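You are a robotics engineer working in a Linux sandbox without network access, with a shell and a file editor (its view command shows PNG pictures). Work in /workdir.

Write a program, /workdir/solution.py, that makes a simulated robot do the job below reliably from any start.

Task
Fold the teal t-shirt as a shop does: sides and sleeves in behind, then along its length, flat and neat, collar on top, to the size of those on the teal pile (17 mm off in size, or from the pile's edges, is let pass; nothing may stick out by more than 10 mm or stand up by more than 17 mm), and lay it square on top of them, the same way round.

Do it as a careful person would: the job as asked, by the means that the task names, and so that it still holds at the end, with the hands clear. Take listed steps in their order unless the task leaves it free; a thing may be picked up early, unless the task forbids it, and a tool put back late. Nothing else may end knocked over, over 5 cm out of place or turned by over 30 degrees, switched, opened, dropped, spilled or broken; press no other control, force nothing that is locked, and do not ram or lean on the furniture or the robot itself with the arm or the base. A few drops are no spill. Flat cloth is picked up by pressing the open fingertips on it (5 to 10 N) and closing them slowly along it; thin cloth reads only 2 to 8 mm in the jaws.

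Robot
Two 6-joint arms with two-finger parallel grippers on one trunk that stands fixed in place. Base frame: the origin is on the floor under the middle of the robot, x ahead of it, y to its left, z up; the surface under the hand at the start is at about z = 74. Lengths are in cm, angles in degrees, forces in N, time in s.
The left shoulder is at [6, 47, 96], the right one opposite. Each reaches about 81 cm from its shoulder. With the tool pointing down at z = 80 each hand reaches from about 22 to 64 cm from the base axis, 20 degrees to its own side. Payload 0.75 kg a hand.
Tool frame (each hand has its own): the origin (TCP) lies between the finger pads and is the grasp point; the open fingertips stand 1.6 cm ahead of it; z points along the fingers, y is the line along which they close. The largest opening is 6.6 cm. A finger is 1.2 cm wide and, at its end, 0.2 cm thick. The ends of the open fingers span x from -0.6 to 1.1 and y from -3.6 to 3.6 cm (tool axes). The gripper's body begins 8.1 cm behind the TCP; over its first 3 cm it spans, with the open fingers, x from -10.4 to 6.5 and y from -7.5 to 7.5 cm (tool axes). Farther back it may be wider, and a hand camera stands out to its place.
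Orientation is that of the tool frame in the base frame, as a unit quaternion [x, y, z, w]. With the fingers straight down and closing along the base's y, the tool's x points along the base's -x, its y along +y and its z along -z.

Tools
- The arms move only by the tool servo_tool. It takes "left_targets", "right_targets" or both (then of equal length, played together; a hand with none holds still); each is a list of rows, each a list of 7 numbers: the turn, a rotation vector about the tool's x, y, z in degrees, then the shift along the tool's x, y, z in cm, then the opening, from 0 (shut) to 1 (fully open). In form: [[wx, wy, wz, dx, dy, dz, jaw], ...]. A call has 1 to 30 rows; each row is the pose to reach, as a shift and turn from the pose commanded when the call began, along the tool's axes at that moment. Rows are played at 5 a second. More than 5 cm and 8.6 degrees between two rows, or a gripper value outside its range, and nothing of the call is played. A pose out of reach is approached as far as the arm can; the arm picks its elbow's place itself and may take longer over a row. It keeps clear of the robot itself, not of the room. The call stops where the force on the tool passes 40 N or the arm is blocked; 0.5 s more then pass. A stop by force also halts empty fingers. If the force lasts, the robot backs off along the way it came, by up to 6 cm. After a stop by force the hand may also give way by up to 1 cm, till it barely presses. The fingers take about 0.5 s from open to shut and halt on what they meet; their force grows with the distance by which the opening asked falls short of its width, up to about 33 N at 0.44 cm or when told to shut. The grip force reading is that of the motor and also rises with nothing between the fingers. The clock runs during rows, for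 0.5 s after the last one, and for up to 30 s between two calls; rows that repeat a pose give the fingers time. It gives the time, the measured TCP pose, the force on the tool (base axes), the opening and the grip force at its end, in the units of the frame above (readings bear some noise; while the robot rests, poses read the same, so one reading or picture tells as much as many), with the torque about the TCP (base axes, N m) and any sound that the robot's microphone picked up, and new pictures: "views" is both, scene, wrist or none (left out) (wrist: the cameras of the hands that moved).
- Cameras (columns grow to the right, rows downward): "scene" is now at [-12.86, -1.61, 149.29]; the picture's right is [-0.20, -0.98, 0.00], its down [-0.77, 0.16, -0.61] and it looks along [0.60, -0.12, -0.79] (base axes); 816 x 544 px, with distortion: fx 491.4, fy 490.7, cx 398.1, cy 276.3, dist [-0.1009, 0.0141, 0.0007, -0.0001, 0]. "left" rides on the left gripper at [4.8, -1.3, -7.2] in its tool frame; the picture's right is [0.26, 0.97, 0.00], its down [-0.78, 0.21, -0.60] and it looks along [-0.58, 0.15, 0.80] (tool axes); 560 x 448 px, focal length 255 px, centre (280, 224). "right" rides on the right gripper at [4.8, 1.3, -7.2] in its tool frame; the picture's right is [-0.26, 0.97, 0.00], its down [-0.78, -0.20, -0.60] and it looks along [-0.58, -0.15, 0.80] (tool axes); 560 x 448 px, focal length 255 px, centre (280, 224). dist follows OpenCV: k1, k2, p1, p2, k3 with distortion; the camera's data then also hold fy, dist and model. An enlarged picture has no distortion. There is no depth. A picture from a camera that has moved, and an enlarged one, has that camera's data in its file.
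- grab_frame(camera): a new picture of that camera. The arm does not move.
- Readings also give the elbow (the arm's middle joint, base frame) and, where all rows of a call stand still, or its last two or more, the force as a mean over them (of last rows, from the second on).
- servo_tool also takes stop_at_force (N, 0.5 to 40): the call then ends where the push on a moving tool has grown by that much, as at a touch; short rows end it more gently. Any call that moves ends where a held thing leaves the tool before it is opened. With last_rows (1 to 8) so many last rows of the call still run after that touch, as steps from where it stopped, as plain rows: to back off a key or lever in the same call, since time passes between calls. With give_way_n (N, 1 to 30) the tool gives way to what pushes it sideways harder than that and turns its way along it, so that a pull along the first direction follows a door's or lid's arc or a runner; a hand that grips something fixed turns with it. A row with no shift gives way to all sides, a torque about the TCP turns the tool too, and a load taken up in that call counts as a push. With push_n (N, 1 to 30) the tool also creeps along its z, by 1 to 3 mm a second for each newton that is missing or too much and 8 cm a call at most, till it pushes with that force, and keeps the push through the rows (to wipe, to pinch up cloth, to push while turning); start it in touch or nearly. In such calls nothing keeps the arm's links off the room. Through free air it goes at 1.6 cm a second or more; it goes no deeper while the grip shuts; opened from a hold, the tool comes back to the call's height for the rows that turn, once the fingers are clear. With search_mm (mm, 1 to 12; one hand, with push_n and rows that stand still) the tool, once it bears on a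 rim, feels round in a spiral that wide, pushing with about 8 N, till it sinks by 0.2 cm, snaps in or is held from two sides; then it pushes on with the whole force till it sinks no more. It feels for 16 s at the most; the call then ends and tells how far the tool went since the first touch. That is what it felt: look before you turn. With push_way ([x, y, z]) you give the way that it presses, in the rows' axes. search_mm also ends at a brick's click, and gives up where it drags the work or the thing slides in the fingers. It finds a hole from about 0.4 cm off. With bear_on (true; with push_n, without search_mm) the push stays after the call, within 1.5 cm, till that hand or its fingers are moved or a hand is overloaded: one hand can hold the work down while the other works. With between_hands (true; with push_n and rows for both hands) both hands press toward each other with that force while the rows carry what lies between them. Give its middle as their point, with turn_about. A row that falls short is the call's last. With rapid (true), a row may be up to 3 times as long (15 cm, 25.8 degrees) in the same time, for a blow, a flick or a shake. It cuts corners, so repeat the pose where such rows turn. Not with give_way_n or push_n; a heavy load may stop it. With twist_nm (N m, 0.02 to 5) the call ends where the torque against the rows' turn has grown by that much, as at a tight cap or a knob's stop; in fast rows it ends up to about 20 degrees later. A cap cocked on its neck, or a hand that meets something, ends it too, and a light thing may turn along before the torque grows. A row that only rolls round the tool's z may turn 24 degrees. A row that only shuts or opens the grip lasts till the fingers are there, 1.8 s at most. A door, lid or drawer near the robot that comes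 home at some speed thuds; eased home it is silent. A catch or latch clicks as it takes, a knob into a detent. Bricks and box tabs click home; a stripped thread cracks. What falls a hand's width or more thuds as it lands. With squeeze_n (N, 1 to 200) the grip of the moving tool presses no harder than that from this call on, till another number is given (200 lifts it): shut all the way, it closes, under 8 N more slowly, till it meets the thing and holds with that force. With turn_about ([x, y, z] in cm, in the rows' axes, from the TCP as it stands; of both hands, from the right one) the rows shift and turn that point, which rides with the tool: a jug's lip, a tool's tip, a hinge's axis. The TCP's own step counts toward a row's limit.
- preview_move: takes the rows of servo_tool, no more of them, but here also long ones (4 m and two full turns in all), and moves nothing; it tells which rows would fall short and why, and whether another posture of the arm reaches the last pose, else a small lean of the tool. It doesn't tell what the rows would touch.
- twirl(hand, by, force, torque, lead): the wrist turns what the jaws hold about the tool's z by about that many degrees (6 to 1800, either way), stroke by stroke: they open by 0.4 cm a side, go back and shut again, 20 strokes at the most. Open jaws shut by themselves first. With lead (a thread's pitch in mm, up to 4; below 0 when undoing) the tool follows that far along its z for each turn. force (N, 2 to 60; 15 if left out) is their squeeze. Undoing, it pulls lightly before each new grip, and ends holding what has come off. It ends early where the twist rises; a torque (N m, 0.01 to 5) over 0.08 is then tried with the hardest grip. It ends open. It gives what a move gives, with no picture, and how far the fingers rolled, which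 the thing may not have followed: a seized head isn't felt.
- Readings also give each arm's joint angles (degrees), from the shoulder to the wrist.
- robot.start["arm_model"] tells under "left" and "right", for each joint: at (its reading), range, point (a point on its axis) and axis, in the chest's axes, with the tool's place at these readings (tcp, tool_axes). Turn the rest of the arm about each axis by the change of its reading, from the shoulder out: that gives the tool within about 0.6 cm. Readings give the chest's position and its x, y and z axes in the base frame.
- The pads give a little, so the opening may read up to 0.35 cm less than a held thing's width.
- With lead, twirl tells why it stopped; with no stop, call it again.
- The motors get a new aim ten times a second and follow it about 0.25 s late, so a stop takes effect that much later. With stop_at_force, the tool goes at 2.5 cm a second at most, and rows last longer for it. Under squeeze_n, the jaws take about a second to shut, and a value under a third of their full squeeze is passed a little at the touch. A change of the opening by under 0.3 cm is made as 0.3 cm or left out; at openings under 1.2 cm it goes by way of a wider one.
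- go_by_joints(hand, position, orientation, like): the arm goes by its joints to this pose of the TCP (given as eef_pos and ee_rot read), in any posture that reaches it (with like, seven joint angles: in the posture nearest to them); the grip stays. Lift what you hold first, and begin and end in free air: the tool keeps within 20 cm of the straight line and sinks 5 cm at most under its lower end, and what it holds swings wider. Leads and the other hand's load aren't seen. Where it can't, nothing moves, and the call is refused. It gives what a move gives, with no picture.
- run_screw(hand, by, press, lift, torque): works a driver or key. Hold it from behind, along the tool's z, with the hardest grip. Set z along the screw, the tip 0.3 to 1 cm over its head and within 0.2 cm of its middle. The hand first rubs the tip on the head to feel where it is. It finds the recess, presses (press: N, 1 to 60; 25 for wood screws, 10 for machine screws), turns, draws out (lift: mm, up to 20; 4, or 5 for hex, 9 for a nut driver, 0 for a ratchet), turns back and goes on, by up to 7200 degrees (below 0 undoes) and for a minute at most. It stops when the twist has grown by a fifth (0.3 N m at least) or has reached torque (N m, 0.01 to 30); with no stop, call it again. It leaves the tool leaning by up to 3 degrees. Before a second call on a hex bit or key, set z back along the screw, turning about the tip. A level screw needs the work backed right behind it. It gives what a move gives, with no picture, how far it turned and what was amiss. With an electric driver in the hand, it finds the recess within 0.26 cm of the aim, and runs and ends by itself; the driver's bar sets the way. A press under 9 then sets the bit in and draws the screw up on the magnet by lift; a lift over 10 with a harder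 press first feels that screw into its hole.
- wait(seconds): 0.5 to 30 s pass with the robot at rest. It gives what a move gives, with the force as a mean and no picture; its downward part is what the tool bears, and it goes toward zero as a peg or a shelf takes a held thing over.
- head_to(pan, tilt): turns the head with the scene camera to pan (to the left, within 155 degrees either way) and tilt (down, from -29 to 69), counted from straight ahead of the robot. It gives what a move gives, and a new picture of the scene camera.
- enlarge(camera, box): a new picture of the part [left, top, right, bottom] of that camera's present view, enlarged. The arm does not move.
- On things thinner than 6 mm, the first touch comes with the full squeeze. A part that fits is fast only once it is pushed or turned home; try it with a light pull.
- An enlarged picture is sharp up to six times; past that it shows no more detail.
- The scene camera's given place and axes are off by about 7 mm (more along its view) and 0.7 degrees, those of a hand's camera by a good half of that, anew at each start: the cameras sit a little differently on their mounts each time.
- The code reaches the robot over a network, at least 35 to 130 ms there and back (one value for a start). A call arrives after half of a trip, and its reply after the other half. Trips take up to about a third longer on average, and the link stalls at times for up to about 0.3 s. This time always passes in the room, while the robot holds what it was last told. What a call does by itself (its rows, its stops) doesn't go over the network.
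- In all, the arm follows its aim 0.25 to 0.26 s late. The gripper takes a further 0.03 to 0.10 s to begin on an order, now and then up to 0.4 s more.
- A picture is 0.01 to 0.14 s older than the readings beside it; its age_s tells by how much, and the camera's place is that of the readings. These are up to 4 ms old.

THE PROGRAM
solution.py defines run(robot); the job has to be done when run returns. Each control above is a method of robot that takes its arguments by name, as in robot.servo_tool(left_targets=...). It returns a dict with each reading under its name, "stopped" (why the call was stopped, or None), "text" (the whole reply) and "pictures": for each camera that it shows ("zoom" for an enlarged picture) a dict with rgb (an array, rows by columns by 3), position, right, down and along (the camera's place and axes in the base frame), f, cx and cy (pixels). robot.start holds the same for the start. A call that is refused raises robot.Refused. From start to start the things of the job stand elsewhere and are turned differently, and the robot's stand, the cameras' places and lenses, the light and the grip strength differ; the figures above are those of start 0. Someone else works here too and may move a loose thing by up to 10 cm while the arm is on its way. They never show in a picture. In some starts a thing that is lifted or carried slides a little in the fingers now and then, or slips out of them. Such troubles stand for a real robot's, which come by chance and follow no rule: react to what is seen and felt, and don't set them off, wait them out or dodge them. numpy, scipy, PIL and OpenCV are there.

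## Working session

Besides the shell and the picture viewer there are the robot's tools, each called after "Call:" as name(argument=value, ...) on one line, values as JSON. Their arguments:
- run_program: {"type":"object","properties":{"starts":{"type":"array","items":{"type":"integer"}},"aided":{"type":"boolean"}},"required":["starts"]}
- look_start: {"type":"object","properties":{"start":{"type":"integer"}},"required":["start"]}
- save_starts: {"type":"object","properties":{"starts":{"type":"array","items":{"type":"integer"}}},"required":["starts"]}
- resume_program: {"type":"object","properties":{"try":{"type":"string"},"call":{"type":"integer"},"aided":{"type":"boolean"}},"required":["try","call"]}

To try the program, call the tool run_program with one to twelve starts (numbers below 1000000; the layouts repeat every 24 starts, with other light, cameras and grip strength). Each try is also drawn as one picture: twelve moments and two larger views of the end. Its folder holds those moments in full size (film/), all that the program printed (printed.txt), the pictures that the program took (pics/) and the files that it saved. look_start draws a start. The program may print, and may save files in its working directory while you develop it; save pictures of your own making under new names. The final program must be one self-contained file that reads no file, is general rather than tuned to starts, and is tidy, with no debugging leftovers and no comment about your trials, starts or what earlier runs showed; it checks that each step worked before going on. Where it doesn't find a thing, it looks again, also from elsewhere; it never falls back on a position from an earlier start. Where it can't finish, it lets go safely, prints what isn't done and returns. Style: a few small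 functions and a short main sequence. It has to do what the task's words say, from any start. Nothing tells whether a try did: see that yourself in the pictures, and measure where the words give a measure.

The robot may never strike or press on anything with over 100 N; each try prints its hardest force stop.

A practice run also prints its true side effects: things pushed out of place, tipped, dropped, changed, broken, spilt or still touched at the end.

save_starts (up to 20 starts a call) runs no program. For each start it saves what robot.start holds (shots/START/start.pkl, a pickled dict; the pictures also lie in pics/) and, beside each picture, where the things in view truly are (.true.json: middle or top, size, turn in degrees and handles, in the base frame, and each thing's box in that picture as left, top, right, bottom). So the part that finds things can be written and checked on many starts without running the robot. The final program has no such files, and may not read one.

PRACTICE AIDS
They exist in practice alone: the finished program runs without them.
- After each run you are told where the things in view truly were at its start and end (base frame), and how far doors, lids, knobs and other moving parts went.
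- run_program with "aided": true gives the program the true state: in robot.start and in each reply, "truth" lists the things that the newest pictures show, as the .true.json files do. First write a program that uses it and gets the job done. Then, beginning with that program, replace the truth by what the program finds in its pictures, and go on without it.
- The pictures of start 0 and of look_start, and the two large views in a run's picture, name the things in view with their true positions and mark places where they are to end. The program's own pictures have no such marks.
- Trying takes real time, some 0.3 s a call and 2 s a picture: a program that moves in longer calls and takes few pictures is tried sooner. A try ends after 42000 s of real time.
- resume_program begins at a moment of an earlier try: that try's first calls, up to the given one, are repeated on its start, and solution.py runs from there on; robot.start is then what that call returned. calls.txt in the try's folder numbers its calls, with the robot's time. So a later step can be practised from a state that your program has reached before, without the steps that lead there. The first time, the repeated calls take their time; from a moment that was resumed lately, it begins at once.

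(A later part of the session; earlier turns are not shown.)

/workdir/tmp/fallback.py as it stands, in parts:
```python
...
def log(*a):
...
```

View /workdir/tmp/a.jpg

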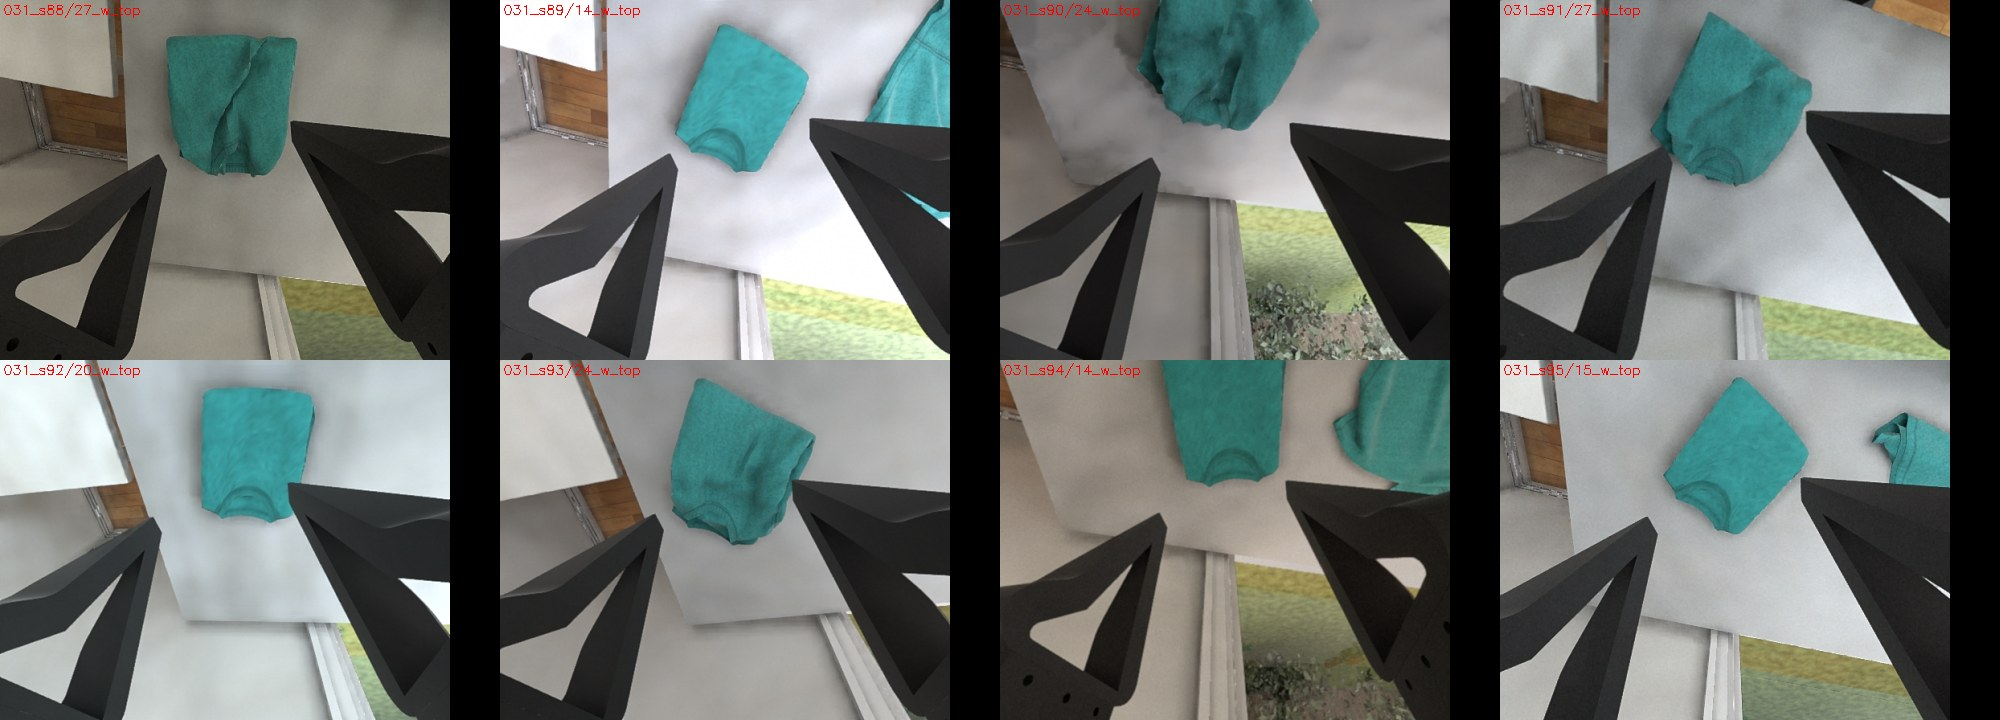

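```bash
cd /workdir; cat dev/pushsim.py; python3 - <<'E'
import re,glob,numpy as np
rows=[]
for f in sorted(glob.glob('runs/028_start*/log.txt')):
    L=[l for l in open(f) if '] pile ' in l or '] expect' in l]
    for i,l in enumerate(L):
        if 'expect' in l and i+1<len(L):
            n=lambda s:[float(x) for x in re.findall(r'-?\d+\.?\d*',s.split(']',1)[1])]
            a,e,b=n(L[i-1]),n(l),n(L[i+1])
            if len(a)>=8: rows.append([int(f.split('start')[1].split('/')[0])]+a[:3]+a[4:8]+[round(b[k]-e[k],1) for k in range(3)])
rows.sort(key=lambda r:(r[7],r[5]))
for r in rows:
    if abs(r[7])>1: print(r)
E
```

```text
import sys,os; os.chdir('/workdir/tmp'); sys.path.insert(0,'/workdir'); import solution as S; from solution import *
L="0 (39.9,-35.2,-13) 1 (39.6,-25.3,7) 2 (39.5,-22.3,-6) 3 (48.8,-43,-21) 4 (46.4,-31.4,1) 5 (41.8,-29.6,-23) 6 (56.6,-19.8,14) 7 (37,-35.1,3) 8 (40.5,-30.1,-18) 9 (43,-29.7,31) 10 (52.2,-20.1,-14) 11 (39.5,-34.3,26) 12 (49,-25.5,-12) 13 (55.5,-23.8,-12) 14 (44.9,-25.2,-14) 15 (54.7,-14.6,-28) 16 (40.8,-31.3,6) 17 (47.5,-25.6,-14) 18 (52.2,-17.7,-12) 19 (43.9,-29.7,-11) 20 (41,-39.8,1) 21 (42.4,-45.6,-28) 22 (52.6,-20.5,31) 23 (41.6,-23.8,-30)".split()
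rng=np.random.default_rng(int(sys.argv[1])); T=['']; N=np.zeros(3); K=[0]; S.log=lambda *a:0
class Sc:
    arms=None
    def find_pile(s,g): return g
def push(arms,pile,p):
    m,h,_=pushed(complex(*pile.origin),pile.heading,p,1); e=.35+.03*p[1]*(1+.5*abs(p[3])); N[K[0]]+=1
    F=Frame(np.array([m.real,m.imag])+rng.normal(0,e,2),h+rng.normal(0,1.2+2*e)); T[0]+=f' >({F.origin[0]:.0f},{F.origin[1]:.0f},{F.heading:.0f})'; return F
S.push_pile=push; ends=[]; offs=[]
for k,v in zip(L[::2],L[1::2]):
    v=eval(v); s=Sc(); s.pile=home=Frame(v[:2],v[2]); s.height=PILE; T[0]=f'{k} {v}'; K[0]=0
    a=slide_pile(s,ASIDE,3.3,12,7); T[0]+=f' [{a:.1f}];'; K[0]=1; slide_pile(s,ASIDE,4,12,-1); b=slide_pile(s,STATION,1.6,4.5,2); T[0]+=f' [{b:.1f}]|'; ends.append([*s.pile.origin,s.pile.heading]); s.height=LADEN; K[0]=2
    c=slide_pile(s,home,2.8,15,20); T[0]+=f' [{c:.1f}]'; offs.append((a,b,c))
    if len(sys.argv)>2 or max(a,b,c)>1.2: print(T[0])
print(N/24,np.min(ends,0),np.max(ends,0),np.max(offs,0))
[13, 50.24, -17.06, -73.6, 0.0, 1.5, 0.0, -2.7, 0.8, -2.0, 1.7]
[15, 56.0, -21.34, -68.0, 180.0, 2.7, -0.15, -2.7, 0.2, -0.3, 3.6]
[15, 51.63, -13.7, -19.7, 0.0, 2.7, -0.15, -2.7, -0.5, -0.1, 4.2]
[23, 38.33, -7.83, -95.6, 90.0, 2.7, 0.0, -2.7, 0.0, -0.5, -3.8]
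[7, 46.75, -17.98, -68.9, 0.0, 2.7, 0.0, -2.7, -0.2, -0.2, 1.2]
[7, 38.22, -9.01, -96.7, 90.0, 2.7, 0.0, -2.7, -0.1, -0.3, -2.4]
[15, 53.41, -17.76, -60.4, 0.0, 4.0, -0.15, -2.7, 0.4, -0.2, 3.2]
[6, 39.7, -15.49, -75.8, 0.0, 5.5, -0.15, -2.7, 0.6, -0.7, 5.9]
[6, 39.84, -14.55, -76.4, 180.0, 5.5, -0.15, -2.7, 0.8, 0.0, 1.2]
[6, 58.66, -25.61, 25.7, 90.0, 5.5, 0.0, -2.7, -0.2, -0.0, 1.4]
[7, 47.31, -20.76, -75.0, 270.0, 5.5, 0.0, -2.7, 0.3, 1.1, -7.3]
[15, 53.21, -17.48, -53.0, 0.0, 7.0, 0.0, -2.7, 0.8, -0.4, 6.0]
[15, 48.53, -22.18, -68.7, 270.0, 7.0, 0.0, -2.7, -0.1, -0.7, -0.5]
[19, 51.67, -15.72, -65.7, 0.0, 7.0, 0.0, -2.7, 1.5, -0.8, 6.7]
[22, 39.15, -23.56, -58.5, 0.0, 7.0, -0.15, -2.7, -0.4, -0.1, 6.4]
[22, 54.21, -34.91, -7.9, 90.0, 7.0, -0.15, -2.7, 1.2, -0.8, -3.9]
[3, 48.51, -42.85, -21.5, 90.0, 7.0, -0.15, -2.7, 0.5, -1.7, -9.4]
[15, 54.79, -14.32, -28.6, 180.0, 9.0, -0.15, -2.7, -1.2, -0.3, 7.9]
[19, 43.84, -29.94, -11.0, 90.0, 9.0, -0.15, -2.7, 0.7, -0.0, 0.2]
[3, 48.67, -41.98, -24.8, 90.0, 9.0, -0.15, -2.7, 0.2, -1.8, -9.9]
[9, 50.11, -20.48, -65.5, 270.0, 9.0, -0.15, -2.7, -0.5, 1.2, -3.5]
[19, 46.82, -21.16, -35.1, 180.0, 11.0, 0.0, -2.7, -2.5, 0.6, 11.7]
[9, 42.68, -10.74, -41.4, 0.0, 11.0, 0.0, -2.7, 1.3, -0.6, 5.6]
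[13, 55.56, -23.66, -5.1, 270.0, 14.0, 0.0, -2.7, 0.4, -0.1, -0.5]
[22, 50.22, -33.08, -29.3, 180.0, 14.0, -0.15, -2.7, -0.2, 0.5, 8.6]
[22, 50.69, -21.6, 32.9, 270.0, 14.0, -0.15, -2.7, -1.9, -0.2, -3.0]
[3, 53.21, -35.81, -59.0, 180.0, 14.0, 0.0, -2.7, -0.5, -0.4, 4.1]
[6, 56.61, -19.77, 13.1, 270.0, 14.0, -0.15, -2.7, -0.8, 0.5, -0.9]
[6, 56.03, -21.29, 14.0, 270.0, 14.0, -0.15, -2.7, -1.2, 1.2, -2.8]
[6, 39.16, -15.69, -76.5, 0.0, 14.0, -0.15, -2.7, 0.1, -0.2, 8.4]
[10, 51.92, -19.96, -14.0, 180.0, 18.0, 0.0, -2.7, -3.0, -0.5, 7.4]
[13, 49.3, -37.52, -42.6, 180.0, 18.0, 0.0, -2.7, -2.5, 1.5, 13.5]
[15, 36.76, -7.2, -29.7, 0.0, 18.0, 0.0, -2.7, 1.2, -0.4, 9.6]
[19, 37.28, -12.15, -53.1, 0.0, 18.0, 0.0, -2.7, -0.1, -0.1, 8.9]
[19, 41.52, -29.36, -15.9, 90.0, 18.0, -0.15, -2.7, 0.6, -1.9, -1.2]
[22, 49.59, -15.38, 22.8, 270.0, 18.0, -0.15, -2.7, -1.6, 0.4, -3.5]
[23, 54.56, -35.4, -39.1, 180.0, 18.0, -0.15, -2.7, 0.7, 0.5, -2.3]
[23, 39.75, -23.31, -32.9, 0.0, 18.0, -0.15, -2.7, -1.6, -0.4, 3.5]
[9, 44.74, -8.37, -38.3, 0.0, 18.0, 0.0, -2.7, 1.9, -1.1, 10.1]
[13, 55.63, -23.7, -12.7, 180.0, 23.0, 0.0, -2.7, -3.6, 0.1, 16.3]
[22, 56.53, -28.67, -30.7, 180.0, 23.0, -0.15, -2.7, -0.3, 0.6, 10.7]
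[6, 56.49, -33.41, -25.6, 180.0, 23.0, -0.15, -2.7, -1.3, 0.6, 11.9]
[6, 55.72, -34.17, -26.6, 180.0, 23.0, -0.15, -2.7, -1.3, 0.9, 12.2]
[7, 37.01, -35.09, 2.2, 90.0, 23.0, -0.15, -2.7, 1.7, -4.7, -9.0]
[7, 37.63, -35.17, -4.2, 90.0, 23.0, 0.0, -2.7, 0.1, -2.2, -6.5]
[9, 43.25, -29.61, 29.7, 90.0, 23.0, 0.0, -2.7, 1.0, -1.7, -5.9]
[9, 42.13, -30.65, 27.9, 90.0, 23.0, -0.15, -2.7, 2.7, -3.2, -7.2]
[13, 41.39, -23.69, -86.1, 270.0, 2.7, 0.15, -1.4, -0.6, -0.5, -0.1]
[15, 52.24, -15.83, -58.9, 0.0, 2.7, 0.15, -1.4, 0.2, 0.6, 2.3]
[19, 41.81, -20.36, -86.4, 270.0, 2.7, 0.15, -1.4, -0.9, -0.5, -0.4]
[7, 46.31, -18.71, -83.9, 0.0, 2.7, 0.15, -1.4, -0.2, -0.8, -0.8]
[9, 41.75, -8.42, -86.3, 270.0, 2.7, -0.15, -1.4, -0.3, 0.5, -1.9]
[15, 54.96, -19.18, -71.7, 270.0, 4.0, 0.15, -1.4, -0.7, -0.3, -1.1]
[15, 52.58, -18.12, -20.4, 90.0, 4.0, 0.15, -1.4, -0.5, 0.1, 2.4]
[13, 41.88, -29.25, -80.4, 180.0, 5.5, 0.15, -1.4, -0.9, 0.1, 2.9]
[13, 50.47, -23.54, -3.8, 0.0, 5.5, -0.15, -1.4, -0.5, -0.2, 6.4]
[22, 52.88, -20.51, 29.6, 90.0, 7.0, -0.15, -1.4, 0.6, -0.8, 3.0]
[13, 51.44, -20.48, -76.0, 270.0, 9.0, 0.15, -1.4, -0.3, -0.4, -1.4]
[15, 50.27, -19.95, -78.4, 270.0, 9.0, 0.0, -1.4, 0.1, -0.6, -1.4]
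[15, 45.89, -9.79, -45.0, 0.0, 11.0, 0.0, -1.4, 0.7, 1.1, 7.4]
[22, 42.76, -21.41, -82.7, 180.0, 11.0, 0.15, -1.4, -2.2, 0.2, 5.3]
[23, 38.08, -7.83, -98.9, 90.0, 11.0, 0.15, -1.4, -0.1, 0.3, -4.0]
[19, 55.01, -23.26, -77.9, 270.0, 14.0, 0.0, -1.4, 0.4, 0.4, -5.9]
[22, 42.39, -29.79, -71.0, 180.0, 14.0, 0.15, -1.4, -2.3, 0.0, 7.4]
[13, 35.38, -7.68, -58.5, 0.0, 23.0, 0.0, -1.4, 0.4, 0.6, 10.3]
[3, 51.7, -38.04, -49.8, 180.0, 23.0, 0.0, -1.4, 1.6, 0.1, -8.0]
[13, 50.2, -36.51, -43.4, 270.0, 1.5, 0.0, 1.4, 0.1, 0.1, -1.3]
[15, 41.41, -21.41, -92.4, 0.0, 1.5, 0.15, 1.4, 0.2, -0.4, 1.4]
[23, 47.63, -11.44, -105.7, 180.0, 1.5, -0.15, 1.4, 0.3, 0.5, 0.1]
[19, 41.89, -18.73, -93.4, 270.0, 2.7, 0.15, 1.4, -1.0, -0.4, -0.4]
[3, 38.46, -11.95, -95.1, 180.0, 2.7, 0.0, 1.4, -0.1, -0.0, -3.2]
[3, 48.18, -32.69, -25.8, 0.0, 2.7, 0.15, 1.4, -0.1, -0.3, -0.8]
[9, 41.97, -9.84, -94.7, 270.0, 2.7, 0.15, 1.4, -0.2, 0.2, -4.9]
[9, 39.78, -31.89, 23.0, 0.0, 4.0, -0.15, 1.4, -1.0, -1.1, -0.7]
[9, 42.66, -9.06, -94.6, 270.0, 4.0, 0.0, 1.4, -0.5, -0.2, -3.0]
[3, 52.0, -37.91, -29.9, 270.0, 5.5, 0.15, 1.4, -0.2, 0.5, -2.6]
[7, 44.09, -10.73, -97.3, 270.0, 5.5, 0.15, 1.4, -0.4, 0.6, -7.1]
[13, 49.34, -22.2, -22.3, 0.0, 7.0, 0.0, 1.4, -0.3, 0.1, -1.3]
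[6, 41.72, -21.56, -84.8, 180.0, 7.0, -0.15, 1.4, 0.4, 0.3, -1.4]
[9, 39.95, -23.43, 20.1, 270.0, 7.0, 0.0, 1.4, -0.1, -0.1, -0.4]
[22, 49.32, -11.79, 19.6, 270.0, 9.0, 0.0, 1.4, 0.0, 0.5, -0.6]
[23, 48.07, -9.43, -103.5, 270.0, 9.0, -0.15, 1.4, -0.2, 1.3, -5.3]
[3, 37.41, -20.49, -99.0, 180.0, 9.0, 0.15, 1.4, -0.7, -0.4, -8.7]
[3, 47.28, -44.55, -39.0, 90.0, 9.0, 0.0, 1.4, -0.1, -0.9, -3.5]
[6, 40.05, -30.0, -105.9, 180.0, 9.0, -0.15, 1.4, 1.1, 0.2, -3.5]
[7, 47.39, -11.57, -105.5, 270.0, 9.0, 0.15, 1.4, -0.1, 0.6, -8.4]
[7, 35.15, -37.18, -4.5, 90.0, 9.0, 0.15, 1.4, -0.6, -0.6, -0.4]
[7, 48.01, -28.67, -10.9, 180.0, 11.0, -0.15, 1.4, -1.8, 1.5, -8.1]
[15, 39.47, -9.34, -86.0, 0.0, 14.0, 0.0, 1.4, -0.7, -0.2, 0.9]
[3, 58.01, -22.0, -35.8, 270.0, 14.0, 0.15, 1.4, -1.8, 1.0, -9.6]
[15, 38.61, -9.45, -91.1, 0.0, 18.0, 0.0, 1.4, -0.4, 0.5, 1.7]
[3, 38.9, -32.72, -72.0, 90.0, 18.0, 0.15, 1.4, -2.7, -0.9, -5.7]
[9, 42.88, -25.1, -47.8, 0.0, 18.0, -0.15, 1.4, -1.3, -0.7, -3.0]
[3, 39.68, -9.19, -94.0, 0.0, 23.0, 0.15, 1.4, -2.2, -0.3, -10.2]
[23, 37.87, -8.5, -96.1, 180.0, 1.5, 0.15, 2.7, -0.0, 0.8, -3.7]
[23, 38.17, -6.17, -95.7, 270.0, 1.5, 0.0, 2.7, -0.6, -0.1, -3.5]
[3, 38.54, -9.28, -94.5, 180.0, 1.5, 0.15, 2.7, -0.3, -0.1, -2.4]
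[3, 35.24, -25.94, -88.4, 180.0, 1.5, 0.15, 2.7, -0.2, -0.4, -2.9]
[3, 35.12, -24.85, -87.2, 180.0, 1.5, 0.15, 2.7, -0.2, -0.4, -3.5]
[7, 38.0, -9.02, -96.2, 180.0, 1.5, 0.15, 2.7, -0.2, 0.6, -4.1]
[7, 38.17, -6.98, -96.2, 270.0, 1.5, 0.0, 2.7, -1.2, -0.2, -2.9]
[3, 42.86, -20.73, -98.3, 270.0, 2.7, 0.15, 2.7, -0.8, 0.1, -4.3]
[9, 39.05, -9.09, -95.8, 90.0, 2.7, 0.15, 2.7, 0.0, 1.2, 2.2]
[19, 41.41, -23.4, -103.4, 180.0, 4.0, 0.0, 2.7, -0.1, 0.7, -0.8]
[23, 41.34, -17.59, -100.7, 0.0, 4.0, 0.0, 2.7, 0.1, -0.9, -5.2]
[23, 43.69, -10.47, -107.2, 90.0, 4.0, 0.0, 2.7, 0.0, -0.0, 0.3]
[7, 42.85, -9.14, -99.4, 270.0, 4.0, 0.0, 2.7, -1.1, 0.6, -6.0]
[19, 47.55, -31.65, -28.1, 180.0, 5.5, 0.0, 2.7, -0.8, 0.4, -2.7]
[23, 45.22, -28.51, -45.4, 180.0, 5.5, 0.15, 2.7, -1.6, 1.2, -2.3]
[7, 43.67, -9.91, -104.7, 270.0, 5.5, 0.0, 2.7, -0.2, 0.2, -6.3]
[7, 44.89, -28.47, -43.8, 180.0, 5.5, 0.15, 2.7, -1.5, 0.9, -9.1]
[13, 48.25, -29.16, -28.8, 90.0, 7.0, 0.15, 2.7, -1.1, -0.6, 6.1]
[13, 39.82, -9.83, -90.0, 0.0, 7.0, 0.15, 2.7, -0.6, -0.7, -1.2]
[23, 48.07, -12.29, -118.3, 270.0, 7.0, 0.0, 2.7, 0.2, 0.6, -7.6]
[3, 53.1, -26.77, -52.5, 90.0, 7.0, 0.15, 2.7, -0.6, 0.4, -2.2]
[9, 48.22, -29.92, -36.5, 90.0, 9.0, 0.15, 2.7, -1.3, -0.8, 1.9]
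[23, 50.09, -30.55, -55.7, 180.0, 11.0, 0.0, 2.7, -0.3, 1.9, -9.3]
[7, 47.4, -29.09, -42.2, 180.0, 11.0, 0.0, 2.7, -0.6, 1.4, -13.6]
[7, 37.01, -22.63, -26.1, 90.0, 11.0, 0.0, 2.7, 0.8, -0.4, -1.4]
[9, 51.83, -23.04, -10.3, 180.0, 11.0, 0.15, 2.7, -0.8, -1.2, 0.7]
[15, 42.13, -23.19, -65.5, 90.0, 14.0, 0.0, 2.7, -0.7, -0.1, 8.0]
[15, 41.82, -26.62, -64.2, 90.0, 14.0, 0.15, 2.7, -0.7, 0.1, 6.0]
[19, 38.35, -9.4, -87.8, 0.0, 14.0, 0.15, 2.7, 0.4, -0.8, -3.0]
[19, 41.87, -24.03, -53.0, 0.0, 14.0, 0.15, 2.7, 0.1, 1.0, 1.6]
[22, 38.95, -10.42, -88.4, 0.0, 14.0, 0.15, 2.7, 1.0, 1.5, -4.3]
[22, 42.92, -22.78, -54.9, 0.0, 14.0, 0.15, 2.7, -0.1, 1.8, -2.7]
[7, 39.44, -23.64, -38.1, 0.0, 14.0, 0.15, 2.7, -4.0, 1.6, -10.6]
[13, 36.84, -8.77, -70.3, 0.0, 18.0, 0.0, 2.7, 0.0, -0.5, -0.6]
[22, 50.52, -37.42, -21.2, 90.0, 18.0, 0.15, 2.7, -1.5, -2.3, 5.5]
[22, 46.61, -28.18, -33.7, 90.0, 18.0, 0.0, 2.7, -0.2, -1.4, 4.7]
[23, 47.65, -11.33, -96.2, 0.0, 18.0, 0.15, 2.7, -0.6, -1.3, -8.1]
[6, 48.98, -30.33, -32.6, 90.0, 18.0, 0.15, 2.7, -1.4, -1.5, 4.2]
[9, 38.77, -8.44, -92.0, 0.0, 18.0, 0.15, 2.7, -0.2, 1.0, -4.4]
[9, 57.87, -33.94, -25.6, 180.0, 18.0, 0.15, 2.7, -0.1, -1.1, 0.0]
[13, 37.92, -10.26, -87.2, 0.0, 23.0, 0.0, 2.7, -2.5, 0.2, -3.7]
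[19, 39.04, -9.02, -90.0, 0.0, 23.0, 0.15, 2.7, -0.4, -1.1, -0.2]
[22, 38.14, -9.3, -93.3, 0.0, 23.0, 0.15, 2.7, 0.8, 3.1, -2.5]
[23, 36.06, -6.14, -95.2, 0.0, 23.0, 0.0, 2.7, -0.9, -1.7, -12.3]
[3, 34.99, -23.7, -86.6, 0.0, 23.0, 0.0, 2.7, -0.7, -1.9, -14.5]
[6, 39.26, -9.17, -90.0, 0.0, 23.0, 0.15, 2.7, 0.8, 0.3, -4.7]
[6, 37.94, -9.8, -90.0, 0.0, 23.0, 0.15, 2.7, 0.9, 0.8, -1.4]
[6, 47.7, -30.53, -29.3, 90.0, 23.0, 0.15, 2.7, -1.7, -2.5, 5.7]
[7, 37.8, -8.27, -94.5, 0.0, 23.0, 0.0, 2.7, -0.7, -0.2, -9.8]
[7, 35.5, -7.14, -95.0, 0.0, 23.0, 0.0, 2.7, -0.7, -0.7, -10.9]
[9, 38.24, -9.08, -92.2, 0.0, 23.0, 0.0, 2.7, -1.1, -0.7, -6.4]
```

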